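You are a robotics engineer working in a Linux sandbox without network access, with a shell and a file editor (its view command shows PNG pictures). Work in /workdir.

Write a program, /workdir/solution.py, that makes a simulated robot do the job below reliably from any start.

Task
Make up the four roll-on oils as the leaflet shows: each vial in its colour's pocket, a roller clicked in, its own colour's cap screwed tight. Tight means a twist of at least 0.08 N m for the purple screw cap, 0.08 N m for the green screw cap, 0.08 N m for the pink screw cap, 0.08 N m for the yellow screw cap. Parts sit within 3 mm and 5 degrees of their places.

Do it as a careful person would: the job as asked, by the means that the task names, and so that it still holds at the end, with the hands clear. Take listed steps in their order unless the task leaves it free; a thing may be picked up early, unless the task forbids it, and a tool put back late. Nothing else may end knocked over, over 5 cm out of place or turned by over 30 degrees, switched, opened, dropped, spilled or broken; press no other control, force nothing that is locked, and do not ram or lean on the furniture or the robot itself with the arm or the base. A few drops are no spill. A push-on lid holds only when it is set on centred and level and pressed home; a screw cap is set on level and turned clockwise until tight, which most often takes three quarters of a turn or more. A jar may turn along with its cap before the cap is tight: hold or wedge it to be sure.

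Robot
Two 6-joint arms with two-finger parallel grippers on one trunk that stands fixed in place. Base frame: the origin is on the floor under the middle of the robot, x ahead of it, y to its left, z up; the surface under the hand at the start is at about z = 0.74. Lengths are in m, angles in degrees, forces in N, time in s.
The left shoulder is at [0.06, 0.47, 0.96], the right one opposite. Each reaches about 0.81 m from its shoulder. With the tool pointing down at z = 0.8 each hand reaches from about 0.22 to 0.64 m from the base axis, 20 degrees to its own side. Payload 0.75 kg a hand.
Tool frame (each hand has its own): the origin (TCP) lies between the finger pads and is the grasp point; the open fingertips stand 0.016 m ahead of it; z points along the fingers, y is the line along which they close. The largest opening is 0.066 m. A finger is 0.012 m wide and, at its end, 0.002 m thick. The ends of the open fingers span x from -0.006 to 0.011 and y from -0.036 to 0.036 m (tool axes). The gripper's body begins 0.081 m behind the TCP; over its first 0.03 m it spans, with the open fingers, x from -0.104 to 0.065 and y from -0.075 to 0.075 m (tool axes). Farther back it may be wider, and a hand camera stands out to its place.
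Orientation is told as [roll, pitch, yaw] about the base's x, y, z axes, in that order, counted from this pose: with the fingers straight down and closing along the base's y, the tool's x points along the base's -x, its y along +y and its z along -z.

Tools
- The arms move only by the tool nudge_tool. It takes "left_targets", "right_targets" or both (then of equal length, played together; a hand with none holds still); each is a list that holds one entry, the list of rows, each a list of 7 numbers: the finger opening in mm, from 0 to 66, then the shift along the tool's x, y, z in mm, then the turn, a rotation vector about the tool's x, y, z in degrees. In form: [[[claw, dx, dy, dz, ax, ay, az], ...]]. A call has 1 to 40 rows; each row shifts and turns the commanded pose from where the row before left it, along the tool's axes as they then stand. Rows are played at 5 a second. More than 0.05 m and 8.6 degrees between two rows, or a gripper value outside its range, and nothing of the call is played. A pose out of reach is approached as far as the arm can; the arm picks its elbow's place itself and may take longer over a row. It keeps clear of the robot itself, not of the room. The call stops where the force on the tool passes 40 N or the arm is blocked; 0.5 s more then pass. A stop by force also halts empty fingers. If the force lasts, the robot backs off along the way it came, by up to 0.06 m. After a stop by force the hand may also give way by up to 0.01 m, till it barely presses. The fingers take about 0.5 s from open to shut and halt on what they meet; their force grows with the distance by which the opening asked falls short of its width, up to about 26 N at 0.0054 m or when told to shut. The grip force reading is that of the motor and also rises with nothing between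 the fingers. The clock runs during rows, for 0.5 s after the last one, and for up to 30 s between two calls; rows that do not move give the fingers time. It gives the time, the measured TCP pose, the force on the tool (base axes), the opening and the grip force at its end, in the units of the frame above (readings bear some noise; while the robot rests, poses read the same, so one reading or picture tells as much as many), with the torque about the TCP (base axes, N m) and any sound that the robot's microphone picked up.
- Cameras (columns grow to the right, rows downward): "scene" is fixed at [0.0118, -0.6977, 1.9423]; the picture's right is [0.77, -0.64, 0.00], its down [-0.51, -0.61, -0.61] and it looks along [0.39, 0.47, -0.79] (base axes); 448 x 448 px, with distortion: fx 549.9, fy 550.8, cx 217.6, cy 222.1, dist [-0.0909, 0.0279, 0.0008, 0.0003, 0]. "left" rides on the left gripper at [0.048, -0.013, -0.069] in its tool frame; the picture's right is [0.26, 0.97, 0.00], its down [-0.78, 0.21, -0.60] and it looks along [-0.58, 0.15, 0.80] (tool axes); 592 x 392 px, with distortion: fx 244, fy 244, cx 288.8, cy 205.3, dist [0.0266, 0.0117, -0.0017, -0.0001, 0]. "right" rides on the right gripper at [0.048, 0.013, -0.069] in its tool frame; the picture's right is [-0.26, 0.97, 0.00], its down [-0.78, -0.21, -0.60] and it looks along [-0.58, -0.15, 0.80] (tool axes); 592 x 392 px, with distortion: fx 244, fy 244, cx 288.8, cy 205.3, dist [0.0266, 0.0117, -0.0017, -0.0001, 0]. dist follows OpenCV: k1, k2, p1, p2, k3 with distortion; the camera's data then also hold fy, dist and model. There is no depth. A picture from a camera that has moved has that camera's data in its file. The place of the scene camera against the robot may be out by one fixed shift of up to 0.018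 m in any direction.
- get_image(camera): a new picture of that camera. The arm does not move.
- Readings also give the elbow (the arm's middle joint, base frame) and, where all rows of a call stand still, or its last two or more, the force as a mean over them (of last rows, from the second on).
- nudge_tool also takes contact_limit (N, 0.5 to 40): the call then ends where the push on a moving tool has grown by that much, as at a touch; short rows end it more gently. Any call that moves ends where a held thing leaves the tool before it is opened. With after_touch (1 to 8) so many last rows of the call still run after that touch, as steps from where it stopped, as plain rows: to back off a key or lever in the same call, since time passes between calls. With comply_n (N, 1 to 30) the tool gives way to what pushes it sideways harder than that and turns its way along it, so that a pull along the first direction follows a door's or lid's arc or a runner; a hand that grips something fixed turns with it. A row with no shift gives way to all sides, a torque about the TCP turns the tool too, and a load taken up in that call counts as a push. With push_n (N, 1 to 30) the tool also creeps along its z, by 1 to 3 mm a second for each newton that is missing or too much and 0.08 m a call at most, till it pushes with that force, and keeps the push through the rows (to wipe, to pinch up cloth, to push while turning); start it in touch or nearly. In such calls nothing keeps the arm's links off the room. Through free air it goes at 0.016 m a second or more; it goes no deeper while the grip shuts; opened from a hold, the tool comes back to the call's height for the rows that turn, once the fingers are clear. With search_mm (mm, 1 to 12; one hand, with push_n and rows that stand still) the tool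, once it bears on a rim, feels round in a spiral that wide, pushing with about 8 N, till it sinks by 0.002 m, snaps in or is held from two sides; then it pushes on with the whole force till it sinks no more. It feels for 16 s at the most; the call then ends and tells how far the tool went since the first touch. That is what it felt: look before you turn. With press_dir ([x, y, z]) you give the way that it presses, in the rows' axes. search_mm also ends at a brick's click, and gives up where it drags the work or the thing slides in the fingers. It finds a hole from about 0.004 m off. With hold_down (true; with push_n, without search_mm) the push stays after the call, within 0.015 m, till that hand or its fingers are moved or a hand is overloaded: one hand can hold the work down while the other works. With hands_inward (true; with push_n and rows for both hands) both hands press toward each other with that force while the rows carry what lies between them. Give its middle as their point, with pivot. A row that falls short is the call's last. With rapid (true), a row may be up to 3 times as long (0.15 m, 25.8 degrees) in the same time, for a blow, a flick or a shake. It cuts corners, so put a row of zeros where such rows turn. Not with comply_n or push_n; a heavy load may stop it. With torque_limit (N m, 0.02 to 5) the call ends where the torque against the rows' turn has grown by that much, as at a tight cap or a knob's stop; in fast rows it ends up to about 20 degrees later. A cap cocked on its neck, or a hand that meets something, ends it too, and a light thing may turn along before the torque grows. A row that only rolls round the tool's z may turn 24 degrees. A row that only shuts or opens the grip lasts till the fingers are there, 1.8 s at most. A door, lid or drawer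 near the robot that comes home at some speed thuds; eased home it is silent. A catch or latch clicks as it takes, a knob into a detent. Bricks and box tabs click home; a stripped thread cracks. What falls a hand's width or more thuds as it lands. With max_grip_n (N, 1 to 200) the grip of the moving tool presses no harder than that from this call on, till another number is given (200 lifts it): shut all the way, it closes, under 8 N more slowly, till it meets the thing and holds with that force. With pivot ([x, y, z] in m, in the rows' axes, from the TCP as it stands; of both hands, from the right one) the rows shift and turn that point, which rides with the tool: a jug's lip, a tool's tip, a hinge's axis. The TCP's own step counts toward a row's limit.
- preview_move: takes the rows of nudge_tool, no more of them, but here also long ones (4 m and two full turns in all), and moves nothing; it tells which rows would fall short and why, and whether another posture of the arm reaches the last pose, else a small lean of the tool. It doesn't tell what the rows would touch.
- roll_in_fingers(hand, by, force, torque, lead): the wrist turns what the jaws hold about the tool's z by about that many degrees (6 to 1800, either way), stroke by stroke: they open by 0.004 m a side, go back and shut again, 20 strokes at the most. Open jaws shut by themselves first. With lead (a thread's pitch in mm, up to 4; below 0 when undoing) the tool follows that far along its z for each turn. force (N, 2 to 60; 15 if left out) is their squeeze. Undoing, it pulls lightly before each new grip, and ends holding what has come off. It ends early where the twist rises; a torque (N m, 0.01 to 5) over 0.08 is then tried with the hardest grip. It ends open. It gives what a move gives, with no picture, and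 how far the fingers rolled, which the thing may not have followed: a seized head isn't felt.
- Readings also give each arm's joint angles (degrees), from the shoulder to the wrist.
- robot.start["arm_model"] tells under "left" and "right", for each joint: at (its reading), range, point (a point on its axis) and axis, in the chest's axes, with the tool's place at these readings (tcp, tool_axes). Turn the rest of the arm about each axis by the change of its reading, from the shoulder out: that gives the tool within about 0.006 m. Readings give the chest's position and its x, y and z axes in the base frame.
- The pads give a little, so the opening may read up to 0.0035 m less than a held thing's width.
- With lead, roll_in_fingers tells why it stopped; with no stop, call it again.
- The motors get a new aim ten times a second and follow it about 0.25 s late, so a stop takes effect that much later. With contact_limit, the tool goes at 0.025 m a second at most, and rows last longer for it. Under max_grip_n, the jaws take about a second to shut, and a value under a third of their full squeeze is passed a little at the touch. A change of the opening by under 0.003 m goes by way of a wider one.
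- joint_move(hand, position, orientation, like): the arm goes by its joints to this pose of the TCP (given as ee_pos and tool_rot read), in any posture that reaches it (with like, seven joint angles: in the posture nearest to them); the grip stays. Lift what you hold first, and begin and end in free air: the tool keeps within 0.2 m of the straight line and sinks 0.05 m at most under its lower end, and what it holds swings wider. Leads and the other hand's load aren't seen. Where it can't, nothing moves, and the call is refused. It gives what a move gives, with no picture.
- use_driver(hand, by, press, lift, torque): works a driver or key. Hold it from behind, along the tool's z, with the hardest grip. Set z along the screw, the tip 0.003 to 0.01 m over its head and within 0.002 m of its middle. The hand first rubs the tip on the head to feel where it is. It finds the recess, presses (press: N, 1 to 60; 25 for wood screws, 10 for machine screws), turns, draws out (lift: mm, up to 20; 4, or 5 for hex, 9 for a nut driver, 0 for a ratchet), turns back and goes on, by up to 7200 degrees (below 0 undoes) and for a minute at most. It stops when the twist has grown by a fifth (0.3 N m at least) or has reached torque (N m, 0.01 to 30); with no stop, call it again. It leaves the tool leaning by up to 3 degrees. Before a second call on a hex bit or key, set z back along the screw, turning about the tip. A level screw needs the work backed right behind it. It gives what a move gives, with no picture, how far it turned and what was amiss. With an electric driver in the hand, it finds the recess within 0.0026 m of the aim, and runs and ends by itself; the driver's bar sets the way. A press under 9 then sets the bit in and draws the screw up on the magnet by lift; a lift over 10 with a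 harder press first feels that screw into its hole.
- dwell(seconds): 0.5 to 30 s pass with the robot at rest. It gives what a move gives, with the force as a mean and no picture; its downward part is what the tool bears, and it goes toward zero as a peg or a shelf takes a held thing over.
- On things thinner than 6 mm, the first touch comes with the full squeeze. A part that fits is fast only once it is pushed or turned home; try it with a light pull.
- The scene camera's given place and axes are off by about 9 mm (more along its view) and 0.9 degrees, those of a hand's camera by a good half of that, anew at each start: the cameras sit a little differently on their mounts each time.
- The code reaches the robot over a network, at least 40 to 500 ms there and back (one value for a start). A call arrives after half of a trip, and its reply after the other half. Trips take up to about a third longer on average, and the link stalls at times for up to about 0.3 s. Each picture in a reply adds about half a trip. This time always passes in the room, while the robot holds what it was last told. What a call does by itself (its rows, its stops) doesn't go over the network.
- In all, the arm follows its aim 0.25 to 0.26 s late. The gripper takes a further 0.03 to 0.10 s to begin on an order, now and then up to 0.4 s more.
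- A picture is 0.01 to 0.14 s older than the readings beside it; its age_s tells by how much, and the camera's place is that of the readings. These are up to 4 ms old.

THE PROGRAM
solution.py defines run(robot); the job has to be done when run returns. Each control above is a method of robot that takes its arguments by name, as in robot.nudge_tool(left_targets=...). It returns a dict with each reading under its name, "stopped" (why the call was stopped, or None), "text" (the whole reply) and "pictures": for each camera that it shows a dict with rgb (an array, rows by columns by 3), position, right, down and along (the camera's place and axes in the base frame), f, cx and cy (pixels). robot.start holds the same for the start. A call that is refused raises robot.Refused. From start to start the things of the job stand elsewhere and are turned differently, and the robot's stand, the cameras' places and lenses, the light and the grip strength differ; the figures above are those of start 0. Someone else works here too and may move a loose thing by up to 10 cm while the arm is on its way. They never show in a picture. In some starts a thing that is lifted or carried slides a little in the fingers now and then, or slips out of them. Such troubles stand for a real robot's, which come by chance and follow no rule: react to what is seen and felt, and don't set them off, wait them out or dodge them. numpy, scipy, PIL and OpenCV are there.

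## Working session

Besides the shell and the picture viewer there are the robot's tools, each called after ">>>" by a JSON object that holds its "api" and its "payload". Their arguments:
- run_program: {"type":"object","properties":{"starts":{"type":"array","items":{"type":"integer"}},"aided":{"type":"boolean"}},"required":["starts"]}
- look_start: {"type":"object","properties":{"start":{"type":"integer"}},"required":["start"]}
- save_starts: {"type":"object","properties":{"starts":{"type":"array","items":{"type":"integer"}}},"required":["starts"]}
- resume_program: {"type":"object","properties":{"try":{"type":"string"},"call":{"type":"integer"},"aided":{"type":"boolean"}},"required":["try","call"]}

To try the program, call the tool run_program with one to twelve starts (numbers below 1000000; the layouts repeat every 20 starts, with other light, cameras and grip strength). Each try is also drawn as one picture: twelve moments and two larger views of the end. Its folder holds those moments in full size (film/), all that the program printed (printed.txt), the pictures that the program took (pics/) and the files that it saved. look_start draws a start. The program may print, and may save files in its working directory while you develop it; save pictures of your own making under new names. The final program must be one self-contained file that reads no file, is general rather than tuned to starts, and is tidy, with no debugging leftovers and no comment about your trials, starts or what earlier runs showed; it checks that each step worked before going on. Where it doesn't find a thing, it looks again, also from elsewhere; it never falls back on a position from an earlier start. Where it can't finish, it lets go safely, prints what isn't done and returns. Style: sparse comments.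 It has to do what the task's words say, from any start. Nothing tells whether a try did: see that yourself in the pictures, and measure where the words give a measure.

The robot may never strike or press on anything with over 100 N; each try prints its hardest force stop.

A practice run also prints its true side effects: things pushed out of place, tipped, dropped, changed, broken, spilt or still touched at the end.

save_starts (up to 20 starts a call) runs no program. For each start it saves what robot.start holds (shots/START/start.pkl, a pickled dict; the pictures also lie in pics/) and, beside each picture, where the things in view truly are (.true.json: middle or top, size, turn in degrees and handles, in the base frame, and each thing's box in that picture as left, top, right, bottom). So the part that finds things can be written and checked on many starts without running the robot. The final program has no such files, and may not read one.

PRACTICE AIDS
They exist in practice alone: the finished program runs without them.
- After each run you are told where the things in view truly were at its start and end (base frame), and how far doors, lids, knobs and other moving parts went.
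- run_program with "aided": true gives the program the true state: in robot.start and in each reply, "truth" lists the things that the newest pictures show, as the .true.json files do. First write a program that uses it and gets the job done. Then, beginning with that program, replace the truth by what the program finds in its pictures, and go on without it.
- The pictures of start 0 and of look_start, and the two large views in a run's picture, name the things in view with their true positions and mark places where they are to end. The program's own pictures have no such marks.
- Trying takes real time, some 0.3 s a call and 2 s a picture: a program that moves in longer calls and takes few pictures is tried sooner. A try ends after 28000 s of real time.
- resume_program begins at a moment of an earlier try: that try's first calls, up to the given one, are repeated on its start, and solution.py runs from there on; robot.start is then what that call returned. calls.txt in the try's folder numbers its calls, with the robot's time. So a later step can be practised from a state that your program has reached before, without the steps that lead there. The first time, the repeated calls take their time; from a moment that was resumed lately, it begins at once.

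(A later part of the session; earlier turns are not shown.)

```bash
cd /workdir; cat dev/p5_job.py
```

```text
# ---------------------------------------------------------------- the job

STROKE, TORQUE = 260 * DEG, 0.16
PATIENCE = 12
ROUND_ABOUT = [(0, 0), (-0.05, 0.1), (-0.05, -0.1), (-0.16, 0), (0.05, 0), (-0.2, 0.14), (-0.2, -0.14)]
RESTS = {"left": hand_pose([0.38, 0.33, 0.95], -20 * DEG), "right": hand_pose([0.38, -0.36, 0.95], 15 * DEG)}


def turned_near(shape, T, yaw):
    """The same upright part, with its x as near to that heading as its symmetry allows."""
    return upright(T[:3, 3], yaw + wrap(heading(T[:3, 0]) - yaw, shape.symmetry))


def clearance(grasp, shape, others):
    """How far the open hand stays from these other parts on its way to a grasp."""
    points = np.vstack([apply(backed(grasp, back), hand_points(shape.opening)) for back in (0, 0.015, 0.03, 0.05)])
    gaps = [np.maximum(np.linalg.norm(points[:, :2] - T[:2, 3], axis=1) - 1.15 * shape.radius,
                       points[:, 2] - T[2, 3] - shape.height).min() for T in others]
    return min(gaps, default=1)


def dragged(block, point, goal):
    """Where the block ends when this point of it is pulled straight to the goal."""
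    centre, yaw = block[:3, 3], heading(block[:3, 0])
    for left in range(20, 0, -1):
        lever = rot(Z * yaw) @ point
        pull = (goal - centre - lever) * [1, 1, 0] / left
        slide = (0.1 ** 2 * pull + lever * (lever @ pull)) / (0.1 ** 2 + lever @ lever)
        centre, yaw = centre + slide, yaw + (lever[0] * slide[1] - lever[1] * slide[0]) / 0.1 ** 2
    return upright(centre, yaw)


class Load:
    """A part in the fingers: how it sits there now, and how and where it was taken."""

    def __init__(self, arm, shape, part):
        self.shape, self.joints = shape, arm.joints
        self.held = self.taken = inv(arm.pose) @ part
        self.settled = False


class Job:
    def __init__(self, robot):
        self.left, self.right = Arm(robot, "left"), Arm(robot, "right")
        self.block = self.load = self.working = None
        self.awake, self.brought = set(), False
        self.vials, self.rollers, self.tight, self.caps = set(), set(), set(), {}
        self.retrying, self.chance = False, np.random.default_rng(0)

    def vary(self, size=None):
        """Nothing at first, but between -1 and 1 after a trouble, so that the next attempt differs."""
        return self.retrying * self.chance.uniform(-1, 1, size)

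    # ------------------------------------------------------------ seeing

    def wake(self, arm):
        self.rest(arm)
        best = (0, arm.mount)
        for shift in (0, 0.05, -0.05):
            arm.move(shifted(RESTS[arm.side], X * shift))
            views = []
            for opening in (42 * MM, OPEN):
                arm.set_grip(opening)
                views.append(arm.look())
            best = max(best, calibrate_mount(views, arm.given_mount), key=lambda found: found[0])
            if best[0] > 0.8:
                break
        note("mount", arm.side, best[0], show(gap(arm.given_mount, best[1])))
        arm.mount = best[1]
        self.awake.add(arm.side)

    def rest(self, arm):
        arm.travel(RESTS[arm.side])

    def seat(self, colour):
        return self.block @ pose(POCKETS[colour] - Z * POCKET_DEPTH)

    def fitted_parts(self):
        """The parts in the block, each with its place there."""
        parts = ([(VIAL, c, 0) for c in self.vials] + [(CAP, c, height) for c, height in self.caps.items()]
                 + [(ROLLER, c, VIAL_HEIGHT) for c in self.rollers - set(self.caps)])
        return [(shape, POCKETS[c] + Z * (height - POCKET_DEPTH)) for shape, c, height in parts]

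    def mask(self, view, fitted=False):
        covers = [(shape, self.block @ pose(p)) for shape, p in self.fitted_parts()] if fitted else []
        return view.mask(covers + ([(self.load.shape, view.tool @ self.load.held)] if self.load else []))

    def stand(self, view, shape, fit, height, noise, mask):
        """Calibrates the arm on an upright thing and gives that thing's pose."""
        T = view.arm.calibrate(view, view.fit(shape, fit.pose, LOOSE, mask, (2, 2)), height, noise)
        return levelled(view.fit(shape, levelled(T, height), noise, mask, (2, 2), T).pose, height)

    def block_guesses(self, view, mask):
        """Poses of the block that suit the colours of its labels, or of the vials in it."""
        guesses = []
        for height, offset in ((BLOCK_TOP, LABEL), (BLOCK_TOP + 18 * MM, np.zeros(3))):
            spots = {c: view.spots(c, height, 12 * MM, mask) for c in COLOURS}
            for first, second in itertools.combinations(COLOURS, 2):
                span = np.linalg.norm(POCKETS[second] - POCKETS[first])
                for a, b in itertools.product(spots[first], spots[second]):
                    if abs(np.linalg.norm(b - a) - span) < 0.012 + 0.1 * span:
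                        T = upright((a + b) / 2, heading(b - a)) @ pose(-(POCKETS[first] + POCKETS[second]) / 2 - offset)
                        misses = [min([np.linalg.norm(p - apply(T, POCKETS[c] + offset)) for p in spots[c]] + [0.02])
                                  for c in COLOURS]
                        guesses.append((sum(misses), levelled(T, BLOCK_TOP)))
            if not self.vials:
                break
        return [T for _, T in sorted(guesses, key=lambda guess: guess[0])[:5]]

    def see_block(self, view):
        """Finds the block in a picture, where it was or anywhere else."""
        arm, mask, best = view.arm, self.mask(view), None

        def shape(T):
            return Block(self.fitted_parts(), apply(inv(T), view.camera[:3, 3]))

        def guesses():
            if self.block is not None:
                yield self.block, 36, 0.56
            yield from ((guess, 60, 0.68) for guess in self.block_guesses(view, mask))

        for guess, hits, share in guesses():
            scatter, prior = (arm.prior(view, guess[:3, 3], k * 4, 1, 0.5, k * 2) for k in (1, 4))
            fit = view.search(shape(guess), guess, scatter, prior, mask)
            note("  block", hits, fit.hits, fit.seen, show(gap(guess, fit.pose)))
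            if fit.good(hits, share) and (best is None or fit.score > best.score):
                best = fit
            if best is not None and best.share > 0.78:
                break
        if best is None:
            mark(view, "no block", [], mask)
            return None
        self.block = self.stand(view, shape(best.pose), best, BLOCK_TOP, spread(20, 0.3, 0.1, 20), mask)
        mark(view, "block", [(shape(self.block), self.block)], mask)
        grey = view.median(apply(self.block, np.linspace([-0.1, 0.028, 0], [0.1, 0.028, 0], 40)), self.mask(view, True))
        if grey is not None and not self.load and 30 < grey.min() and grey.max() < 235:
            arm.white = (arm.white * grey.mean() / grey).astype(np.float32)
        return self.block

    def see_again(self, view, shape, known, height):
        mask = self.mask(view, True)
        fit = next((fit for fit in view.sightings(shape, height, mask, known) if apart(fit.pose, known) < 0.02), None)
        mark(view, shape.name, [(shape, fit.pose)] if fit else [], mask)
        if fit is None:
            raise Trouble(f"the {shape.name} is no longer where it was")
        if shape is ROLLER:
            T = view.fit(shape, levelled(fit.pose, height), spread(10, 0.7, 0.3, 1), mask, (2, 2), fit.pose, 0).pose
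        else:
            T = self.stand(view, shape, fit, height, spread(20, 1.5, 0.7, 20 if shape is VIAL else 1), mask)
        return turned_near(shape, levelled(T, height), heading(known[:3, 0]))

    def see_held(self, view, above=-1.0):
        """Follows how the load sits in the fingers, where it may have slid."""
        load, shape, mask = self.load, self.load.shape, view.mask()
        if view.opening < shape.width - 10 * MM:
            raise Trouble(f"the {shape.name} has slipped out of the fingers")
        T, play = view.tool @ load.held, 0.4 if load.settled or shape is not VIAL else 2
        prior = view.in_hand(load.held, [play] * 3, [2 * play] * 3)
        best = still = view.fit(shape, T, prior, mask, (2, 2) if load.settled else (4, 3, 2, 2), above=above)
        for drop in np.arange(0, min(shape.height - 2 * MM, 32 * MM), shape.size / 2) if still.share < 0.78 else ():
            guess = shifted(T, -Z * drop)
            prior = view.in_hand(inv(view.tool) @ guess, (2, 0.7, 2), (1.5, 6, 1.5))
            fit = view.fit(shape, guess, prior, mask, (8, 6, 4, 3, 2, 2), above=above)
            if fit.good(25, 0.58) and fit.score > max(best.score, 1.5 * still.score):
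                best = fit
        note("  held", still.hits, still.seen, "" if best is still else "SLID %d %d" % (best.hits, best.seen), show(gap(load.held, inv(view.tool) @ best.pose)), view.opening, truths(view.arm))
        mark(view, "held", [(shape, best.pose)], mask)
        if best.share < (0.25 if shape is ROLLER else 0.45):
            raise Trouble(f"the {shape.name} does not sit in the fingers as it should")
        load.held, load.settled = inv(view.tool) @ best.pose, True
        return best.pose

    def see_vial_in(self, view, colour, play):
        """The vial in its pocket, where it has a little play."""
        seat, mask = self.seat(colour), self.mask(view)
        fit = view.fit(VIAL, seat, spread(play, play, play, 2 * play), mask, (4, 3, 2, 2), above=POCKET_DEPTH + MM)
        note("  seated", colour, fit.hits, fit.seen, show(gap(seat, fit.pose)))
        mark(view, "seated", [(VIAL, fit.pose)], mask)
        return fit

    def see_cap_on(self, view, colour):
        if self.see_block(view) is None:
            raise Trouble("the block is not to be seen")
        guess, mask = shifted(self.seat(colour), Z * self.caps[colour]), view.mask()
        fit = view.search(CAP, guess, spread(1, 3, 1, 1), spread(1.5, 5, 2, 1), mask)
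        note("  cap on", fit.hits, fit.seen, show(gap(self.seat(colour), fit.pose))[:5], truths(view.arm))
        mark(view, "cap on", [(CAP, fit.pose)], mask)
        if not fit.good(30, 0.6):
            return None
        self.caps[colour] = fit.pose[2, 3] - self.seat(colour)[2, 3]
        return fit.pose

    def overview(self, arm, p, tilt):
        """Takes a picture of this place on the table from a pose that the arm reaches."""
        for tilt in np.arange(tilt, 50 * DEG, 6 * DEG):
            T = hand_pose(p, arm.facing(p), tilt) @ pose([0.015, 0, -0.16])
            if arm.spare_reach(T) > 0.02:
                break
        arm.grip = 0 if self.load else OPEN
        arm.travel(arm.lifted(T))
        return arm.look()

    def seek(self, arm, see, place, name, tilt=12 * DEG):
        """Looks for a thing at this place, then round about it."""
        for offset in ROUND_ABOUT:
            p = np.r_[np.add(place, offset) + 0.03 * self.vary(2), BLOCK_TOP]
            found = see(self.overview(arm, p, tilt)) if p[0] > 0.27 else None
            if found is not None:
                return found
        raise Missing(f"no {name} is to be seen")

    def find_block(self, arm):
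        self.seek(arm, self.see_block, Block.area if self.block is None else self.block[:2, 3], "block")

    # ------------------------------------------------------------ fetching and carrying

    def grasp(self, arm, shape, part):
        return arm.reaching(apply(part, Z * shape.grip_height), heading(part[:3, 0]), shape.tilt, shape.grip_point)

    def choose(self, view, shape, count):
        """Of so many loose parts, the one that the hand has room for and that is nearest."""
        arm, mask, options = view.arm, self.mask(view, True), []
        parts = [levelled(fit.pose, shape.floor) for fit in itertools.islice(view.sightings(shape, shape.floor, mask), count)]
        mark(view, "choose", [(shape, T) for T in parts], mask)
        for T, turn in itertools.product(parts, shape.turns):
            part = turned_near(shape, T, arm.facing(T[:3, 3]) + turn)
            grasp = self.grasp(arm, shape, part)
            if grasp is not None:
                room = clearance(grasp, shape, [other for other in parts if other is not T])
                effort = np.linalg.norm(T[:3, 3] - arm.chain.shoulder) + 0.2 * abs(turn) + 0.08 * self.vary()
                options.append((min(room, 5 * MM) - 0.005 * effort, part))
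        note("choose", shape.name, [round(1000 * float(r), 1) for r, T in sorted(options, key=lambda o: -o[0])[:5]], len(parts), count)
        return max(options, key=lambda option: option[0])[1] if options else None

    def fetch(self, arm, shape, colours):
        """Goes up to a part in stages, looking at each as it may be moved, and lifts it. Gives its colour."""
        part = self.seek(arm, lambda view: self.choose(view, shape, len(colours)), shape.area, shape.name,
                         max(shape.tilt, 12 * DEG))
        arm.grip = shape.opening
        far, height, misfits = 0.045 + shape.height / 3, shape.floor, np.zeros(len(COLOURS))
        for back in (far, far / 2, 0, 0):
            T = self.grasp(arm, shape, part)
            if T is None:
                raise Trouble(f"the {shape.name} is out of reach")
            if back == far:
                arm.travel(backed(T, back))
            elif back:
                arm.move(backed(T, back), pace=15 * MM)
            elif shape is ROLLER:
                arm.settle(backed(T, 0.008))
                arm.move(shifted(T, -Z * 3.5 * MM), pace=3 * MM, learn=False)
                arm.relax()
                height = apply(arm.pose, finger_corners(arm.opening, 1)[0])[2]
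            else:
                arm.settle(T, pace=6 * MM, within=1.2 * MM)
            view = arm.look()
            before, part = part, self.see_again(view, shape, part, height)
            note("  near", back, show(gap(before, part)))
            if apart(before, part) > 5 * MM + back / 6:
                raise Trouble(f"the {shape.name} has been moved")
            if shape is not ROLLER:
                misfits += view.colour_misfits(shape, part, self.mask(view, True))
            if not back and apart(before, part) < 2 * MM:
                break
        colour = min(colours, key=lambda c: (misfits[COLOURS.index(c)], COLOURS.index(c)))
        note("colour", colour, misfits, truths(arm))
        if shape is not ROLLER and not misfits.any():
            raise Trouble(f"the colour of the {shape.name} is not to be seen")
        load = Load(arm, shape, part)
        load.held[1, 3] -= apply(load.held, Z * shape.grip_height)[1]
        arm.set_grip(0, 6)
        note("grip", arm.opening, arm.reading("gripper_force"), show(gap(DOWN4, load.held)), truths(arm))
        if not -4 * MM < arm.opening - shape.width < 2 * MM:
            raise Trouble(f"the fingers have not closed on the {shape.name}")
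        self.load = load
        arm.move(shifted(arm.pose, Z * 0.02), pace=6 * MM)
        self.see_held(arm.look())
        if shape is not ROLLER and np.linalg.norm(load.held[:3, 3] - load.taken[:3, 3]) > 7 * MM:
            raise Trouble(f"the {shape.name} has slid in the fingers")
        return colour

    def carry(self, arm, goal, heights):
        """Brings the load to just over its goal, looking at both on the way down. Gives the hand's pose for the goal."""
        load = self.load
        for _ in range(4):
            if self.spare_room(self.block) < 0:
                raise Trouble("the block is out of reach")
            ahead = 0.03 - 0.14 * np.tan(lean_of(load.held))
            arm.travel(arm.within_reach(goal(None) @ pose([ahead, 0, heights[0]]) @ inv(load.held)), pace=25 * MM)
            for height in heights:
                if height != heights[0]:
                    arm.move(shifted(T, Z * height), pace=8 * MM)
                view, before = arm.look(), self.block
                self.see_held(view)
                if self.see_block(view) is None:
                    self.find_block(arm)
                    break
                T = arm.drawn_in(goal(view) @ inv(load.held), load.shape.undershoot)
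                note("over", height, show(gap(shifted(T, Z * height), arm.pose)), truths(arm))
                if apart(before, self.block) > 5 * MM + height / 6:
                    note("MOVED block", show(gap(before, self.block)))
                    break
            else:
                arm.settle(shifted(T, Z * height), within=0.9 * MM)
                return T
        raise Trouble("the block does not stay in one place")

    def release(self, arm):
        arm.relax()
        arm.set_grip(arm.opening + 14 * MM)
        self.load = None

    def put_back(self, arm):
        load = self.load
        if load and arm.opening > load.shape.width - 10 * MM:
            T = arm.true_pose(load.joints) @ load.taken @ inv(load.held)
            if apart(arm.pose, T) > 0.03:
                arm.travel(shifted(T, Z * 0.03), pace=20 * MM)
            arm.settle(shifted(T, Z * (11 if load.shape is ROLLER else 4) * MM))
            arm.move(shifted(T, -Z * MM), pace=3 * MM, learn=False)

    def withdraw(self, arm):
        if arm.grip == 0 and arm.opening > 3 * MM:
            self.release(arm)
        self.load = None
        T = arm.within_reach(backed(arm.pose, 0.04))
        arm.move(T, arm.lifted(T), pace=15 * MM, learn=False)

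    # ------------------------------------------------------------ the block

    def spare_room(self, block):
        """By how much a block that stands there is within reach for what is left to do."""
        spare = [1]
        for colour, pocket in POCKETS.items():
            p = apply(block, pocket)
            if colour not in self.vials:
                spare.append(self.left.spare_reach(hand_pose(p + Z * 0.06, heading(block[:3, 1]), VIAL.tilt)))
            if colour not in self.tight:
                spare.append(self.right.spare_reach(hand_pose(p + Z * 0.09, 0)))
        return min(spare)

    def poking(self, p):
        return self.right.reaching(p, self.right.facing(p), 4 * DEG, FINGERTIP)

    def plan_drag(self):
        options = []
        for colour in [c for c in COLOURS if c not in self.vials]:
            if self.poking(apply(self.block, POCKETS[colour])) is not None:
                for x, y in itertools.product(np.arange(0.24, 0.5, 0.01), np.arange(-0.2, 0.05, 0.01)):
                    goal = np.array([x, y, BLOCK_TOP])
                    end = dragged(self.block, POCKETS[colour], goal)
                    if apply(end, Block.corners)[:, 0].min() > 0.212 and np.hypot(x, y) > 0.28:
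                        options.append((self.spare_room(end), colour, goal))
        return max(options, key=lambda option: option[0], default=(-1, None, None))

    def bring_block(self, arm):
        """Slides the block by one of its pockets to where both arms can work on it."""
        for _ in range(5):
            spare = self.spare_room(self.block)
            note("block at", self.block[:2, 3], heading(self.block[:3, 0]) / DEG, "spare", spare)
            if spare > 0.035:
                break
            better, colour, goal = self.plan_drag()
            note("drag", better, colour, goal)
            if better < spare + 0.01:
                break
            start = apply(self.block, POCKETS[colour])
            arm.grip = OPEN
            arm.travel(backed(self.poking(start), 0.05))
            if self.see_block(arm.look()) is None:
                self.find_block(arm)
                continue
            before, start = start, apply(self.block, POCKETS[colour])
            if np.linalg.norm(start - before) > 0.02 or self.poking(start - Z * 12 * MM) is None:
                continue
            arm.set_grip(0)
            arm.settle(backed(self.poking(start), 0.008), pace=10 * MM, within=1.5 * MM)
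            start, goal = start - Z * 12 * MM, goal - Z * 12 * MM
            arm.move(self.poking(start), pace=5 * MM, learn=False)
            ahead = goal + unit(goal - start) * 8 * MM
            stops = np.linspace(start, ahead, int(np.linalg.norm(goal - start) / 0.04) + 2)[1:]
            arm.haul([self.poking(p) for p in [*stops, ahead]])
            self.block = dragged(self.block, POCKETS[colour], apply(arm.pose, FINGERTIP))
            arm.move(backed(arm.pose, 0.05), pace=10 * MM, learn=False)
            arm.set_grip(OPEN)
            self.find_block(arm)
        if self.spare_room(self.block) < 0.005:
            raise Missing("the block could not be brought within reach")
        self.brought = True

    # ------------------------------------------------------------ vials, rollers and caps

    def put_vial(self, arm):
        colour = self.fetch(arm, VIAL, set(COLOURS) - self.vials)

        def mouth(view):
            return self.block @ pose(POCKETS[colour], rot(Z * np.pi / 2))

        for _ in range(3):
            T = self.carry(arm, mouth, (0.06, 0.025, 0.005))
            arm.move(shifted(T, -Z * (POCKET_DEPTH + MM)), pace=3 * MM, learn=False)
            note("in", show(gap(shifted(T, -Z * POCKET_DEPTH), arm.pose)), arm.reading("contact_force"), truths(arm))
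            arm.relax()
            if self.see_held(arm.look(), POCKET_DEPTH + MM)[2, 3] < BLOCK_TOP - 9 * MM:
                break
            note("RETRY vial")
        else:
            raise Trouble(f"the {colour} vial does not go into its pocket")
        self.release(arm)
        self.vials.add(colour)
        arm.move(backed(arm.pose, 0.06), pace=10 * MM)
        view = arm.look()
        if self.see_block(view) is None or self.see_vial_in(view, colour, 1).share < 0.55:
            self.vials.remove(colour)
            raise Trouble(f"the {colour} vial does not stand in its pocket")

    def neck(self, colour, view):
        p = apply(self.seat(colour) if view is None else self.see_vial_in(view, colour, 0.4).pose, Z * VIAL_HEIGHT)
        return upright(p, self.right.facing(p))

    def put_roller(self, arm):
        colour = self.fetch(arm, ROLLER, set(COLOURS) - self.rollers)
        for _ in range(4):
            T = self.carry(arm, functools.partial(self.neck, colour), (0.045, 0.022, 0.013))
            arm.sounds = ""
            arm.move(shifted(T, Z * 2 * MM), pace=2 * MM, learn=False)
            note("in", show(gap(T, arm.pose)), arm.reading("contact_force"), truths(arm))
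            for force in (8, 14, 20, 26):
                if "snap" not in arm.sounds and arm.pose[2, 3] < T[2, 3] + 6.5 * MM:
                    arm.press(force)
                    note("press", force, show(gap(T, arm.pose)), arm.reading("mean force"), truths(arm))
            if "snap" in arm.sounds:
                break
            note("RETRY roller")
        else:
            raise Trouble(f"the roller does not click into the {colour} vial")
        self.rollers.add(colour)
        self.release(arm)
        arm.move(shifted(arm.pose, Z * 0.025), pace=8 * MM, learn=False)

    def put_cap(self, arm):
        colour = self.fetch(arm, CAP, set(COLOURS) - set(self.caps))
        for _ in range(3):
            T = self.carry(arm, functools.partial(self.neck, colour), (0.045, 0.028, 0.017))
            arm.move(shifted(T, -Z * 6 * MM), pace=3 * MM, learn=False)
            note("on", show(gap(T, arm.pose)), arm.reading("contact_force"), truths(arm))
            if arm.pose[2, 3] < T[2, 3] + 3 * MM:
                break
            note("RETRY cap")
        else:
            raise Trouble(f"the {colour} cap does not go over the roller")
        self.release(arm)
        self.caps[colour] = CAP_LOOSE

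    def round_cap(self, arm, cap, turn):
        return hand_pose(apply(cap, Z * CAP.grip_height), arm.facing(cap[:3, 3]) + turn)

    def grip_cap(self, arm, colour, turn):
        """Takes hold of a cap on its vial, with the wrist wound by this angle."""
        cap = shifted(self.seat(colour), Z * self.caps[colour])
        arm.grip = CAP.opening
        arm.move(self.round_cap(arm, cap, 0), self.round_cap(arm, cap, turn), pace=36 * MM, learn=False)
        cap = self.see_cap_on(arm.look(), colour)
        if cap is None:
            raise Trouble(f"the {colour} cap is not between the fingers")
        arm.settle(self.round_cap(arm, cap, turn), within=0.7 * MM)
        arm.set_grip(0, 5)
        if not -4 * MM < arm.opening - CAP.width < 2 * MM:
            raise Trouble(f"the fingers have not closed on the {colour} cap")
        arm.press(3, max(0, self.caps[colour] - CAP_LOOSE))
        self.caps[colour] = min(self.caps[colour], CAP_LOOSE)

    def stroke(self, arm, colour):
        """Turns a cap clockwise as far as the wrist goes, slowly near the end. Tells whether it has gone stiff."""
        wound = STROKE / 2 * (1 - 0.5 * abs(self.vary()))
        self.grip_cap(arm, colour, wound)
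        slack = (self.caps[colour] - CAP_TIGHT) / PITCH * 2 * np.pi - 150 * DEG
        turned, torques = 0, [0, 0]
        while turned < wound + STROKE / 2 and np.mean(torques[-2:]) < TORQUE:
            step = (4 if torques[-1] > TORQUE / 2 else 44 if turned + 60 * DEG < slack else 9) * DEG
            torques.append(arm.twist(step))
            turned += step
        note("stroke", turned / DEG, np.array(torques), arm.opening, truths(arm))
        self.caps[colour] -= PITCH * turned / (2 * np.pi)
        self.release(arm)
        return np.mean(torques[-2:]) >= TORQUE

    def screw_cap(self, arm):
        colour = min(set(self.caps) - self.tight)
        T = self.round_cap(arm, shifted(self.seat(colour), Z * self.caps[colour]), 0)
        if np.linalg.norm(T[:3, 3] - arm.pose[:3, 3]) > 0.02:
            arm.grip = CAP.opening
            arm.travel(shifted(T, Z * 0.035))
            if self.see_cap_on(arm.look(), colour) is None:
                del self.caps[colour]
                raise Trouble(f"the {colour} cap is not on its vial")
        for _ in range(7):
            if self.stroke(arm, colour):
                arm.move(hand_pose(arm.pose[:3, 3] + Z * 0.02, arm.facing(T[:3, 3])), learn=False)
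                if self.see_cap_on(arm.look(), colour) is None:
                    raise Trouble(f"the {colour} cap is not to be seen")
                if self.caps[colour] < CAP_TIGHT + 1.8 * MM:
                    self.tight.add(colour)
                    return
                note("RETRY cocked")
                self.grip_cap(arm, colour, -STROKE / 2)
                for _ in range(6):
                    arm.twist(-STROKE / 6)
                self.release(arm)
        raise Trouble(f"the {colour} cap does not tighten")

    # ------------------------------------------------------------ the whole

    def next_step(self):
        steps = ((self.left, self.wake, "left" not in self.awake),
                 (self.right, self.wake, "right" not in self.awake),
                 (self.right, self.bring_block, len(self.tight) < 4 and not (self.brought and self.spare_room(self.block) > 0)),
                 (self.left, self.put_vial, len(self.vials) < 4),
                 (self.right, self.put_roller, len(self.rollers) < 4),
                 (self.right, self.screw_cap, len(self.tight) < len(self.caps)),
                 (self.right, self.put_cap, len(self.caps) < 4))
        return next(((arm, step) for arm, step, work in steps if work), None)

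    def carefully(self, arm, *steps):
        for step in steps:
            try:
                arm.resync()
                step(arm)
            except Trouble as trouble:
                print(trouble)
                note("TROUBLE2", trouble)

    def do(self):
        troubles = collections.Counter()
        while self.next_step() and max(troubles.values(), default=0) < PATIENCE:
            arm, step = self.next_step()
            note("checkpoint", checkpoint(self, "%s%d" % (step.__name__, BASE + len(REC))))
            if self.working not in (None, arm):
                self.carefully(self.working, self.rest)
                self.working = None
            try:
                arm.resync()
                if self.working is None and step != self.wake:
                    self.working = arm
                    self.find_block(arm)
                elif step == self.bring_block:
                    self.find_block(arm)
                step(arm)
                self.retrying = False
            except Trouble as trouble:
                self.retrying = True
                print(trouble)
                note("TROUBLE", step.__name__, trouble, truths(arm))
                troubles[step.__name__] += 4 if isinstance(trouble, Missing) else 1
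                self.carefully(arm, self.put_back, self.withdraw)
        if self.working:
            self.carefully(self.working, self.rest)
        for colour in COLOURS:
            for done, what in ((self.vials, "vial is not in its pocket"), (self.rollers, "vial has no roller"),
                               (self.tight, "cap is not screwed tight")):
                if colour not in done:
                    print(f"not done: the {colour} {what}")


def run(robot):
    Job(robot).do()
```

```bash
cd /workdir; cat dev/p1_math.py dev/p2_shapes.py
```

```text
"""Makes up four roll-on oils: vials into their pockets, rollers clicked in, caps screwed tight."""
import collections
import functools
import itertools

import cv2
import numpy as np
from scipy.spatial.transform import Rotation

MM = 1e-3
DEG = np.pi / 180
X, Y, Z = np.eye(3)
DOWN = np.diag([-1.0, 1.0, -1.0])
COLOURS = ("purple", "green", "pink", "yellow")


class Trouble(Exception):
    """A step has not worked and may be tried again."""


class Missing(Trouble):
    """A thing is nowhere to be seen or reached."""


# ---------------------------------------------------------------- poses

def skew(w):
    return np.array([[0, -w[2], w[1]], [w[2], 0, -w[0]], [-w[1], w[0], 0]])


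def rot(w):
    angle = np.linalg.norm(w)
    if angle < 1e-12:
        return np.eye(3)
    k = skew(w) / angle
    return np.eye(3) + np.sin(angle) * k + (1 - np.cos(angle)) * k @ k


def rotvec(R):
    return Rotation.from_matrix(R).as_rotvec()


def unit(v):
    return v / np.maximum(np.linalg.norm(v, axis=-1, keepdims=True), 1e-12)


def pose(p=(0, 0, 0), R=np.eye(3)):
    T = np.eye(4)
    T[:3, :3], T[:3, 3] = R, p
    return T


def inv(T):
    return pose(-T[:3, :3].T @ T[:3, 3], T[:3, :3].T)


def apply(T, points):
    return np.asarray(points) @ T[:3, :3].T + T[:3, 3]


def shifted(T, d):
    return pose(T[:3, 3] + d, T[:3, :3])


def stepped(T, step):
    return pose(T[:3, 3] + step[:3], rot(step[3:]) @ T[:3, :3])


def gap(A, B):
    """The step that takes pose A to pose B."""
    return np.r_[B[:3, 3] - A[:3, 3], rotvec(B[:3, :3] @ A[:3, :3].T)]


def heading(v):
    return np.arctan2(v[1], v[0])


def wrap(angle, period=2 * np.pi):
    return (angle + period / 2) % period - period / 2


def upright(p, yaw=0.0):
    return pose(p, rot(Z * yaw))


def raised(T, z):
    return shifted(T, Z * (z - T[2, 3]))


def levelled(T, z):
    return upright([T[0, 3], T[1, 3], z], heading(T[:3, 0]))


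def backed(T, distance):
    return T @ pose(-Z * distance)


def apart(A, B):
    return np.linalg.norm(A[:2, 3] - B[:2, 3])


def lean_of(T):
    return np.arccos(min(abs(T[2, 2]), 1))


def hand_pose(p, yaw, tilt=0.0, point=np.zeros(3)):
    """Fingers down, then tipped forward by tilt towards the heading yaw, with this point of the tool at p."""
    return pose(p, rot(Z * yaw) @ rot(-Y * tilt) @ DOWN) @ pose(-point)


# ---------------------------------------------------------------- shapes

TABLE, BOARD, BAR, BLOCK_TOP = 0.740, 0.748, 0.762, 0.768
POCKETS = {c: np.array([54 * (i - 1.5), 8, 0]) * MM for i, c in enumerate(COLOURS)}
LABEL = np.array([0, -30, 0.5]) * MM
POCKET_DEPTH = 16 * MM
FINGERTIP = np.array([3.7, 0, 15]) * MM
VIAL_HEIGHT, CAP_LOOSE, CAP_TIGHT, PITCH = np.array([72, 67.3, 61.3, 3]) * MM

ANY, DARKER, BRIGHTER = np.zeros(3), -unit(np.ones(3)), unit(np.ones(3))
WHITER = unit(np.array([0.0, 0.4, 1.0]))
TINGES = dict(zip(COLOURS, unit(np.array([[0.4, -0.8, 0.7], [-0.7, 0.8, -0.1], [0.9, -0.4, -0.2], [0.6, 0.3, -0.8]]))))


def edges(points, along, inward, contrast):
    """Rows of: point, direction of the edge, direction to its inner side, that side's colour step."""
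    return np.hstack(np.broadcast_arrays(points, unit(along), inward, contrast))


def line(a, b, count, inward, contrast=ANY, trim=0.08):
    a, b = np.asarray(a, float), np.asarray(b, float)
    return edges(a + np.linspace(trim, 1 - trim, count)[:, None] * (b - a), b - a, inward, contrast)


def frame(centre, half_x, half_y, counts, contrast):
    rows = []
    for side in (-1, 1):
        for across, along, count in ((Y * half_y, X * half_x, counts[0]), (X * half_x, Y * half_y, counts[1])):
            middle = centre + side * across
            rows.append(line(middle - along, middle + along, count, -side * unit(across), contrast))
    return np.vstack(rows)


def ring(radius, z, half=0.0):
    """A circle, or with half a square of that half width with corners of that radius (mm)."""
    a = (np.arange(32) + 0.5) * np.pi / 16
    out = np.stack([np.cos(a), np.sin(a)], 1)
    xy = radius * out + (half - radius if half else 0) * np.sign(out)
    return np.c_[xy, np.full(len(a), z)] * MM


def solid(*rings):
    return np.vstack([ring(*r) for r in rings])


class Sight:
    """Convex solids as seen from eye, in thousandths of a radian."""

    def __init__(self, eye, target):
        look = unit(target - eye)
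        right = unit(np.cross(look, [0.31, 0.77, 0.56]))
        self.eye, self.axes = eye, np.stack([right, np.cross(look, right), look], 1)

    def flat(self, points):
        local = (points - self.eye) @ self.axes
        return 1000 * local[:, :2] / np.maximum(local[:, 2:], 1e-4)

    def hull(self, points):
        return points[cv2.convexHull(self.flat(points).astype(np.float32), returnPoints=False)[:, 0]]

    def beside(self, points, hull, margin):
        corners = self.flat(hull)
        sides = unit(np.roll(corners, -1, 0) - corners)
        d = self.flat(points)[:, None] - corners
        return (sides[:, 0] * d[..., 1] - sides[:, 1] * d[..., 0]).min(1) < -margin


def outline(solids, eye, contrasts, spacing):
    """The outline of a union of convex solids."""
    sight = Sight(eye, solids[0].mean(0))
    hulls = [sight.hull(s) for s in solids]
    rows = []
    for hull, contrast in zip(hulls, contrasts):
        steps = np.roll(hull, -1, 0) - hull
        lengths = np.linalg.norm(steps, axis=1)
        ends = np.cumsum(lengths)
        at = np.arange(spacing / 2, ends[-1], spacing)
        i = np.searchsorted(ends, at)
        points = hull[i] + steps[i] * (1 - (ends[i] - at) / lengths[i])[:, None]
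        keep = np.ones(len(points), bool)
        for other in hulls:
            if other is not hull:
                keep &= sight.beside(points, other, 1)
        rows.append(edges(points, steps[i], hull.mean(0) - points, contrast)[keep])
    return np.vstack(rows)


class Block:
    """The block with the parts in it. Origin in the middle of the top, x to the yellow pocket, labels at -y."""
    area, size = (0.57, -0.07), 22 * MM
    corners = np.array([[x, y, 0] for x in (-112, 112) for y in (-36, 36)]) * MM
    bare = np.vstack(
        [frame(np.zeros(3), 112 * MM, 36 * MM, (30, 10), ANY)]
        + [frame(p - Z * 1.2 * MM, 12.5 * MM, 12.5 * MM, (7, 7), DARKER) for p in POCKETS.values()]
        + [frame(p + LABEL, 24.5 * MM, 9 * MM, (10, 5), TINGES[c]) for c, p in POCKETS.items()])

    def __init__(self, parts, eye):
        self.model = self.bare
        for shape, p in sorted(parts, key=lambda part: (-np.linalg.norm((part[1] - eye)[:2]), part[1][2])):
            sight = Sight(eye, p)
            for points in shape.solids:
                self.model = self.model[sight.beside(self.model[:, :3], sight.hull(points + p), 6)]
            own = shape.edges(eye - p)[::2]
            own = own[own[:, 2] > max(0, MM - p[2]) - 1e-6]
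            self.model = np.vstack([self.model, own + np.r_[p, np.zeros(9)]])

    def edges(self, eye):
        return self.model


class Vial:
    """Origin in the middle of the foot, the faces square to x and y. The glass has a bright rim, left out here."""
    name, floor, area, symmetry = "vial", BOARD, (0.575, 0.25), 90 * DEG
    size, radius, height, undershoot = np.array([6, 13, 72, 1.5]) * MM
    blobs = [(colour, 38, 10) for colour in COLOURS] + [("dark", 58, 0)]
    grip_height, width, opening = np.array([36, 24, 40]) * MM
    grip_point, tilt, turns = np.array([3, 0, 8]) * MM, 25 * DEG, np.radians([0, 90, -90])
    solids = [solid((2.1, 1.7, 11.7), (2.1, 54.8, 11.7)), solid((0.1, 19.25, 12.12), (0.1, 52.4, 12.12)),
              solid((11.5, 54.8), (7.55, 58.4)), solid((7.55, 58.4), (7.45, 72.2))]

    def faces(self, eye):
        return [out for out in (X, Y, -X, -Y) if unit(eye - out * 12 * MM - Z * 35 * MM) @ out > 0.2]

    def edges(self, eye):
        rows = [outline(self.solids, eye, (DARKER, ANY, DARKER, DARKER), 2 * MM)]
        for out in self.faces(eye):
            half = np.cross(Z, out) * 11 * MM
            for z, up, contrast in ((19.25, 1, BRIGHTER), (33.2, 1, WHITER), (40.35, -1, WHITER), (52.4, -1, BRIGHTER)):
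                middle = (out * 12.12 + Z * z) * MM
                rows.append(line(middle - half, middle + half, 8, Z * up, contrast))
        return np.vstack(rows)

    def swatches(self, eye):
        """Points that have its colour, and points that show the light on it."""
        return [np.array([out * 12.12 + np.cross(Z, out) * a + Z * z for out in self.faces(eye)
                          for a in (-7, -2, 2, 7) for z in heights]).reshape(-1, 3) * MM
                for heights in ((24, 28, 45, 48), (36, 37.5))]


class Cap:
    """Origin in the middle of the rim."""
    name, floor, area, symmetry = "cap", BOARD, (0.54, -0.39), 1e-9
    size, radius, height, undershoot = np.array([7, 11.4, 30, 0.4]) * MM
    blobs = [(colour, 18, 0) for colour in COLOURS]
    grip_height, width, opening = np.array([21, 22.8, 40]) * MM
    grip_point, tilt, turns = np.zeros(3), 0.0, np.radians([0, 25, -25, 50, -50, 75, -75])
    solids = [solid((11.4, 0), (11.4, 28.8), (10.35, 29.8))]

    def edges(self, eye):
        return outline(self.solids, eye, (ANY,), 1.5 * MM)

    def swatches(self, eye):
        return solid((7, 8), (7, 22)), ring(24, 0)


class Roller:
    """Origin in the middle of the flange's underside, the plug below it."""
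    name, floor, area, symmetry = "roller", BAR, (0.6, -0.39), 1e-9
    size, radius, height, undershoot = np.array([4, 7.6, 14, 0.5]) * MM
    blobs = [("white", 8, 0)]
    grip_height, width, opening = np.array([1.5, 14.5, 32]) * MM
    grip_point, tilt, turns = FINGERTIP, 10 * DEG, np.radians([0, 30, -30])
    solids = [solid((7.7, 0), (7.7, 1.3)), solid((7.05, 1.3), (7.05, 9.7), (5.3, 11.4), (3.2, 13), (1.2, 13.9)),
              solid((5, -0.5), (5, -7.8), (4.5, -8.8))]
    ball = ring(4.2, 10.8)

    def edges(self, eye):
        ball = edges(self.ball, np.cross(Z, self.ball), -self.ball * [1, 1, 0], DARKER)
        return np.vstack([outline(self.solids, eye, (WHITER, WHITER, ANY), 1 * MM),
                          ball[self.ball @ (eye * [1, 1, 0]) > 0]])


VIAL, CAP, ROLLER = Vial(), Cap(), Roller()


def finger_edges(opening):
    """Straight edges of both fingers in the tool frame: the tip, the inner and the outer flank."""
    rows = []
    for side in (-1, 1):
        near, far, root, back = finger_corners(opening, side)[:4]
        rows += [line(near, far, 8, Y * side, trim=0.2), line(far, root, 24, Y * side, trim=0.04),
                 line(near, back, 18, -X, trim=0.1)]
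    return np.vstack(rows)


def finger_corners(opening, side):
    corners = np.array([[8.79, 0.27, 15.3], [-1.2, -0.11, 14.23], [-20.92, 5.49, -40], [14.5, 15.3, -15],
                        [17, 6, -40]]) * MM
    return (corners + Y * opening / 2) * [1, side, 1]


def hand_points(opening):
    """Points on the outside of the fingers and under the camera, in the tool frame."""
    flanks = [np.linspace([tip, 2, 15], [root, 28, -45], 11) * MM + Y * opening / 2 for tip, root in ((9, 20), (-1, -22))]
    camera = np.array(list(itertools.product((35, 65), (-35, 0, 35), (-60, -80)))) * MM
    return np.vstack([*flanks, *(flank * [1, -1, 1] for flank in flanks), camera])
```

```bash
cd /workdir; cat dev/p3_view.py
```

```text
# ---------------------------------------------------------------- pictures

class Lens:
    def __init__(self, picture):
        self.focal = np.array([picture["f"], picture.get("fy", picture["f"])])
        self.centre = np.array([picture["cx"], picture["cy"]])
        self.dist = np.array(picture.get("dist", np.zeros(5)), float)

    def project(self, points):
        x, y = np.moveaxis(np.clip(points[..., :2] / np.maximum(points[..., 2:], 1e-4), -9, 9), -1, 0)
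        k1, k2, p1, p2, k3 = self.dist
        r2 = x * x + y * y
        gain = 1 + r2 * (k1 + r2 * (k2 + r2 * k3))
        return np.stack([x * gain + 2 * p1 * x * y + p2 * (r2 + 2 * x * x),
                         y * gain + 2 * p2 * x * y + p1 * (r2 + 2 * y * y)], -1) * self.focal + self.centre

    def slopes(self, points):
        at = self.project(points)
        return at, np.stack([self.project(points + d * 1e-5) - at for d in (X, Y, Z)], -1) / 1e-5


def sample(image, at):
    flat = at.reshape(-1, 2).astype(np.float32)
    padded = np.vstack([flat, np.zeros((-len(flat) % 256, 2), np.float32)]).reshape(-1, 256, 2)
    values = cv2.remap(image, padded, None, cv2.INTER_LINEAR, borderMode=cv2.BORDER_REPLICATE)
    return values.reshape(-1, *image.shape[2:])[:len(flat)].reshape(*at.shape[:-1], *image.shape[2:])


def camera_pose(picture):
    u, _, v = np.linalg.svd(np.stack([picture["right"], picture["down"], picture["along"]], 1))
    return pose(picture["position"], u @ v)


def spread(shift, height, tilt, yaw):
    """Standard deviations of a pose (mm, degrees) as an information matrix."""
    return np.diag(np.r_[np.array([shift, shift, height]) * MM, np.array([tilt, tilt, yaw]) * DEG] ** -2.0)


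LOOSE = spread(15, 15, 8, 15)
HUES = {"purple": (283, 38), "green": (125, 45), "pink": (337, 30), "yellow": (50, 16)}
PAINTS, WOOD = np.array([[0.48, 0.3, 0.64], [0.22, 0.55, 0.21], [0.9, 0.56, 0.7], [0.93, 0.81, 0.08]]), 0.74


def tint(rgb, colour):
    """How much each pixel looks like this colour, from 0 to 1."""
    if colour == "white":
        return rgb.min(-1) / (rgb.max(-1) + 10)
    if colour == "dark":
        return 1 - rgb[..., 1] / 255
    hue, saturation, value = np.moveaxis(cv2.cvtColor(rgb / 255, cv2.COLOR_RGB2HSV), 2, 0)
    middle, width = HUES[colour]
    bounds = {"pink": (0.08, 0.2, 0.55, 0.75), "yellow": (0.55, 0.8, 2, 3)}.get(colour, (0.12, 0.3, 2, 3))
    return (np.exp(-(wrap(hue - middle, 360) / width) ** 4) * np.interp(saturation, bounds, [0, 1, 1, 0])
            * np.interp(value, [0.1, 0.22], [0, 1])).astype(np.float32)


class Fit:
    def __init__(self, T, hits, seen, information):
        self.pose, self.hits, self.seen, self.information = T, hits, seen, information
        self.share = hits / max(seen, 1)
        self.score = hits * self.share

    def good(self, hits, share):
        return self.hits >= hits and self.share >= share


class View:
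    """A hand camera's picture. All places are in the base frame as the calibrated arm sees it."""
    EDGE_NOISE = 0.7

    def __init__(self, arm, picture, joints, opening):
        self.arm, self.joints, self.opening = arm, joints, opening
        self.lens = Lens(picture)
        balanced = np.minimum(picture["rgb"].astype(np.float32) * arm.white, 255 * arm.white.min())
        self.image = cv2.GaussianBlur(balanced, (0, 0), 0.7)
        self.size = np.array(self.image.shape[1::-1])

    @property
    def tool(self):
        return self.arm.true_pose(self.joints)

    @property
    def camera(self):
        return self.tool @ self.arm.mount

    def project(self, points):
        return self.lens.project(apply(inv(self.camera), points))

    def in_hand(self, held, shifts, turns):
        """Standard deviations along and about the tool's axes (mm, degrees) as information on a held thing's pose."""
        R = self.tool[:3, :3]
        A = np.block([[R, -R @ skew(held[:3, 3])], [np.zeros((3, 3)), R]]) * np.r_[np.array(shifts) * MM, np.radians(turns)]
        return np.linalg.inv(A @ A.T)

    def mask(self, covers=()):
        """Where the fingers, or the solids of these (shape, pose) pairs, hide the scene."""
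        mask = np.zeros(self.image.shape[:2], np.uint8)
        to_camera = inv(self.arm.mount)
        clouds = []
        for side in (-1, 1):
            near, far, root, back, brace = finger_corners(self.opening, side)
            knuckle = np.array([[21, 0, -28], [21, 0, -50], [-20, 0, -60]]) * MM + Y * side * (self.opening / 2 + 8 * MM)
            clouds += [apply(to_camera, [near, far, far + (root - far) * 1.4, near + (back - near) * 1.6, brace]),
                       apply(to_camera, np.vstack([knuckle, knuckle + Y * side * 50 * MM]))]
        clouds += [apply(inv(self.camera) @ T, s) for shape, T in covers for s in shape.solids]
        for cloud in clouds:
            cloud = cloud[cloud[:, 2] > 5 * MM]
            if len(cloud) > 2:
                cloud[:, :2] = np.clip(cloud[:, :2], -1.6 * cloud[:, 2:], 1.6 * cloud[:, 2:])
                cv2.fillConvexPoly(mask, cv2.convexHull(self.lens.project(cloud).round().astype(np.int32)), 1)
        return cv2.dilate(mask, np.ones((5, 5), np.uint8))

    def free(self, at, mask):
        inside = ((at > 2) & (at < self.size - 3)).all(-1)
        pixel = np.clip(at, 0, self.size - 1).round().astype(int)
        return inside & (mask[pixel[..., 1], pixel[..., 0]] == 0)

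    def match(self, model, T, radius, mask):
        """Seeks each model edge across its picture. T takes the model to the camera."""
        points, R = apply(T, model[:, :3]), T[:3, :3]
        at, slopes = self.lens.slopes(points)
        along = unit(np.einsum("nij,nj->ni", slopes, model[:, 3:6] @ R.T))
        normal = along[:, ::-1] * [-1, 1]
        normal *= np.sign(np.einsum("ni,nij,nj->n", normal, slopes, model[:, 6:9] @ R.T) + 1e-12)[:, None]
        seen = self.free(at, mask) & (points[:, 2] > 15 * MM)
        steps = np.arange(-radius - 1, radius + 1.01, 0.5)
        across = at[:, None] + steps[:, None] * normal[:, None]
        profile = sum(sample(self.image, across + k * along[:, None]) for k in (-1, 0, 1)) / 3
        change, steps = profile[:, 2:] - profile[:, :-2], steps[1:-1]
        size, expected = np.linalg.norm(change, axis=2), np.einsum("nsc,nc->ns", change, model[:, 9:])
        strength = size * np.clip(np.where(model[:, 9:].any(1)[:, None], 3 * expected / (size + 1e-6), 1), 0, 1)
        peak = (strength[:, 1:-1] >= strength[:, 2:]) & (strength[:, 1:-1] > strength[:, :-2])
        peak &= self.free(across[:, 2:-2], mask)
        best = (peak * np.sqrt(strength[:, 1:-1]) * np.exp(-0.5 * (steps[1:-1] / radius) ** 2)).argmax(1) + 1
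        rows = np.arange(len(best))
        a, b, c = (strength[rows, best + k] for k in (-1, 0, 1))
        offset = steps[best] + 0.5 * np.clip(0.5 * (a - c) / np.minimum(a - 2 * b + c, -1e-6), -1, 1)
        found = seen & peak[rows, best - 1] & (b > 4)
        return offset, np.einsum("ni,nij->nj", normal, slopes), found, seen

    def fit(self, shape, guess, prior, mask, radii=(6, 4, 3, 2, 2), start=None, above=-1.0):
        """Fits a shape's pose to the picture's edges. Its edges under the height above are hidden."""
        camera = self.camera
        T = guess if start is None else start
        for radius in radii:
            model = shape.edges(apply(inv(T), camera[:3, 3]))
            model = model[model[:, 2] > above - 1e-6]
            if len(model) < 6:
                return Fit(guess, 0, 0, np.zeros((6, 6)))
            offset, slope, found, seen = self.match(model, inv(camera) @ T, radius, mask)
            slope = slope[found] @ camera[:3, :3].T
            J = np.hstack([slope, np.cross(model[found, :3] @ T[:3, :3].T, slope)])
            step, back, offset = np.zeros(6), gap(T, guess), offset[found]
            for width in (2.0, 1.0, 1.0, 1.0):
                weight = 1 / (1 + ((offset - J @ step) / (width * max(0.5, radius / 4))) ** 2) / self.EDGE_NOISE ** 2
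                information = J.T @ (J * weight[:, None])
                step = np.linalg.solve(information + prior, J.T @ (weight * offset) + prior @ back)
            T = stepped(T, step)
        return Fit(T, int((np.abs(offset - J @ step) < 0.8).sum()), int(seen.sum()), information)

    def search(self, shape, guess, scatter, prior, mask, tries=6, above=-1.0, enough=0.85):
        """The best fit from several beginnings round the guess."""
        distance = np.linalg.norm(guess[:3, 3] - self.camera[:3, 3])
        widest = min(30, max(5, shape.size * self.lens.focal[0] / max(distance, 0.05)))
        radii = [*np.geomspace(widest, 2, int(np.log(widest / 2) / 0.38) + 2).round(), 2]
        steps = np.random.default_rng(0).normal(size=(tries, 6)) @ np.linalg.cholesky(np.linalg.inv(scatter)).T
        best = self.fit(shape, guess, prior, mask, (4, 3, 2, 2), above=above)
        margin = 1.15
        for step in [np.zeros(6), *steps]:
            if best.good(25, enough):
                break
            fit = self.fit(shape, guess, prior, mask, radii, stepped(guess, step), above)
            if fit.score > best.score * margin:
                best, margin = fit, 1
        return best

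    def spots(self, colour, height, radius, mask, count=4):
        """Places at this height over the table where the picture has blobs of that colour and size."""
        cell = 2 * MM
        grid = np.stack([*np.meshgrid(np.arange(0.15, 0.72, cell), np.arange(-0.7, 0.6, cell))], -1)
        grid = np.dstack([grid, np.full(grid.shape[:2], height)])
        local = apply(inv(self.camera), grid)
        at = self.lens.project(local)
        free = (self.free(at, mask) & (local[..., 2] > 0.03) & (local[..., 2] < 0.45)).astype(np.float32)
        plane = sample(tint(self.image, colour), at) * free
        inner, outer = (cv2.GaussianBlur(plane, (0, 0), k * radius / cell)
                        / (cv2.GaussianBlur(free, (0, 0), k * radius / cell) + 0.05) for k in (0.7, 1.8))
        score = (inner - outer) * free
        peaks = np.argwhere((score == cv2.dilate(score, np.ones((9, 9), np.uint8))) & (score > 0.04))
        return [grid[i, j] for i, j in sorted(peaks, key=lambda ij: -score[tuple(ij)])[:count]]

    def median(self, points, mask):
        at = self.project(points)
        at = at[self.free(at, mask)]
        return np.median(sample(self.image, at), 0) if len(at) > 3 else None

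    def colour_misfits(self, shape, T, mask):
        """How unlike each of the four colours a part looks."""
        paint, backdrop = (apply(T, points) for points in shape.swatches(apply(inv(T), self.camera[:3, 3])))
        rgb, light = self.median(paint, mask), self.median(backdrop, mask | self.mask([(shape, T)] * (shape is CAP)))
        if rgb is None or light is None:
            return np.zeros(len(COLOURS))
        miss = np.sqrt(rgb / (1 + (light if shape is VIAL else light[0] / WOOD))) - np.sqrt(PAINTS)
        return np.linalg.norm(miss - 0.5 * miss.mean(1, keepdims=True), axis=1)

    def sightings(self, shape, height, mask, known=None):
        """Fits of the upright parts of this shape, beginning where one was seen before."""
        def beginnings():
            if known is not None:
                yield known[:3, 3], [heading(known[:3, 0])]
            for colour, level, depth in shape.blobs:
                for p in self.spots(colour, height + level * MM, shape.radius, mask, 8 if shape is ROLLER else 4):
                    yield p + unit((p - self.camera[:3, 3]) * [1, 1, 0]) * depth * MM, np.arange(0, shape.symmetry, 31 * DEG)

        found, free = [], 1 + 0.2 * shape.symmetry / DEG
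        for p, yaws in beginnings():
            p = np.r_[p[:2], height]
            scatter, prior = self.arm.prior(self, p, 3, 1, 0.5, free / 4), self.arm.prior(self, p, 12, 3, 0.5, free)
            for guess in (upright(p, yaw) for yaw in yaws):
                if all(apart(guess, T) > 1.3 * shape.radius for T in found):
                    fit = self.search(shape, guess, scatter, prior, mask, 3, above=0)
                    note("   part", shape.name, p * 1000, fit.hits, fit.seen, show(gap(guess, fit.pose)))
                    if fit.good(36, 0.76) and all(apart(fit.pose, T) > 1.3 * shape.radius for T in found):
                        found.append(fit.pose)
                        yield fit


def calibrate_mount(views, nominal):
    """The camera's true pose on the hand, from where it sees the fingers at several openings."""
    prior = spread(6, 6, 0.7, 0.7)
    best = (0, nominal)
    for dx in (0, -5, 5, -10, 10):
        for dy in (0, -4, 4, -8, 8):
            mount, slack = shifted(nominal, np.array([dx, dy, 0]) * MM), np.zeros(len(views))
            for radius in (12, 8, 5, 3, 2, 2):
                rows, offsets, count = [], [], 0
                for k, view in enumerate(views):
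                    model = finger_edges(view.opening + slack[k])
                    clear = np.zeros(view.image.shape[:2], np.uint8)
                    offset, slope, found, seen = view.match(model, inv(mount), radius, clear)
                    slope = slope @ mount[:3, :3].T
                    widen = np.outer(slope[:, 1] * np.sign(model[:, 1]) / 2, np.eye(len(views))[k])
                    rows.append(np.hstack([-slope, -np.cross(model[:, :3] - mount[:3, 3], slope), widen])[found])
                    offsets.append(offset[found])
                    count += seen.sum()
                J, offset = np.vstack(rows), np.concatenate(offsets)
                held = np.diag(np.r_[np.diag(prior), np.full(len(views), (0.12 * MM) ** -2)])
                step = np.zeros(J.shape[1])
                for _ in range(4):
                    weight = 1 / (1 + ((offset - J @ step) / max(0.4, radius / 4)) ** 2) / 0.4 ** 2
                    step = np.linalg.solve(J.T @ (J * weight[:, None]) + held,
                                           J.T @ (weight * offset) + held @ np.r_[gap(mount, nominal), -slack])
                mount, slack = stepped(mount, step[:6]), slack + step[6:]
            share = (np.abs(offset - J @ step) < 0.7).sum() / count
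            if share > best[0]:
                best = (share, mount)
            if share > 0.9:
                return best
    return best
```

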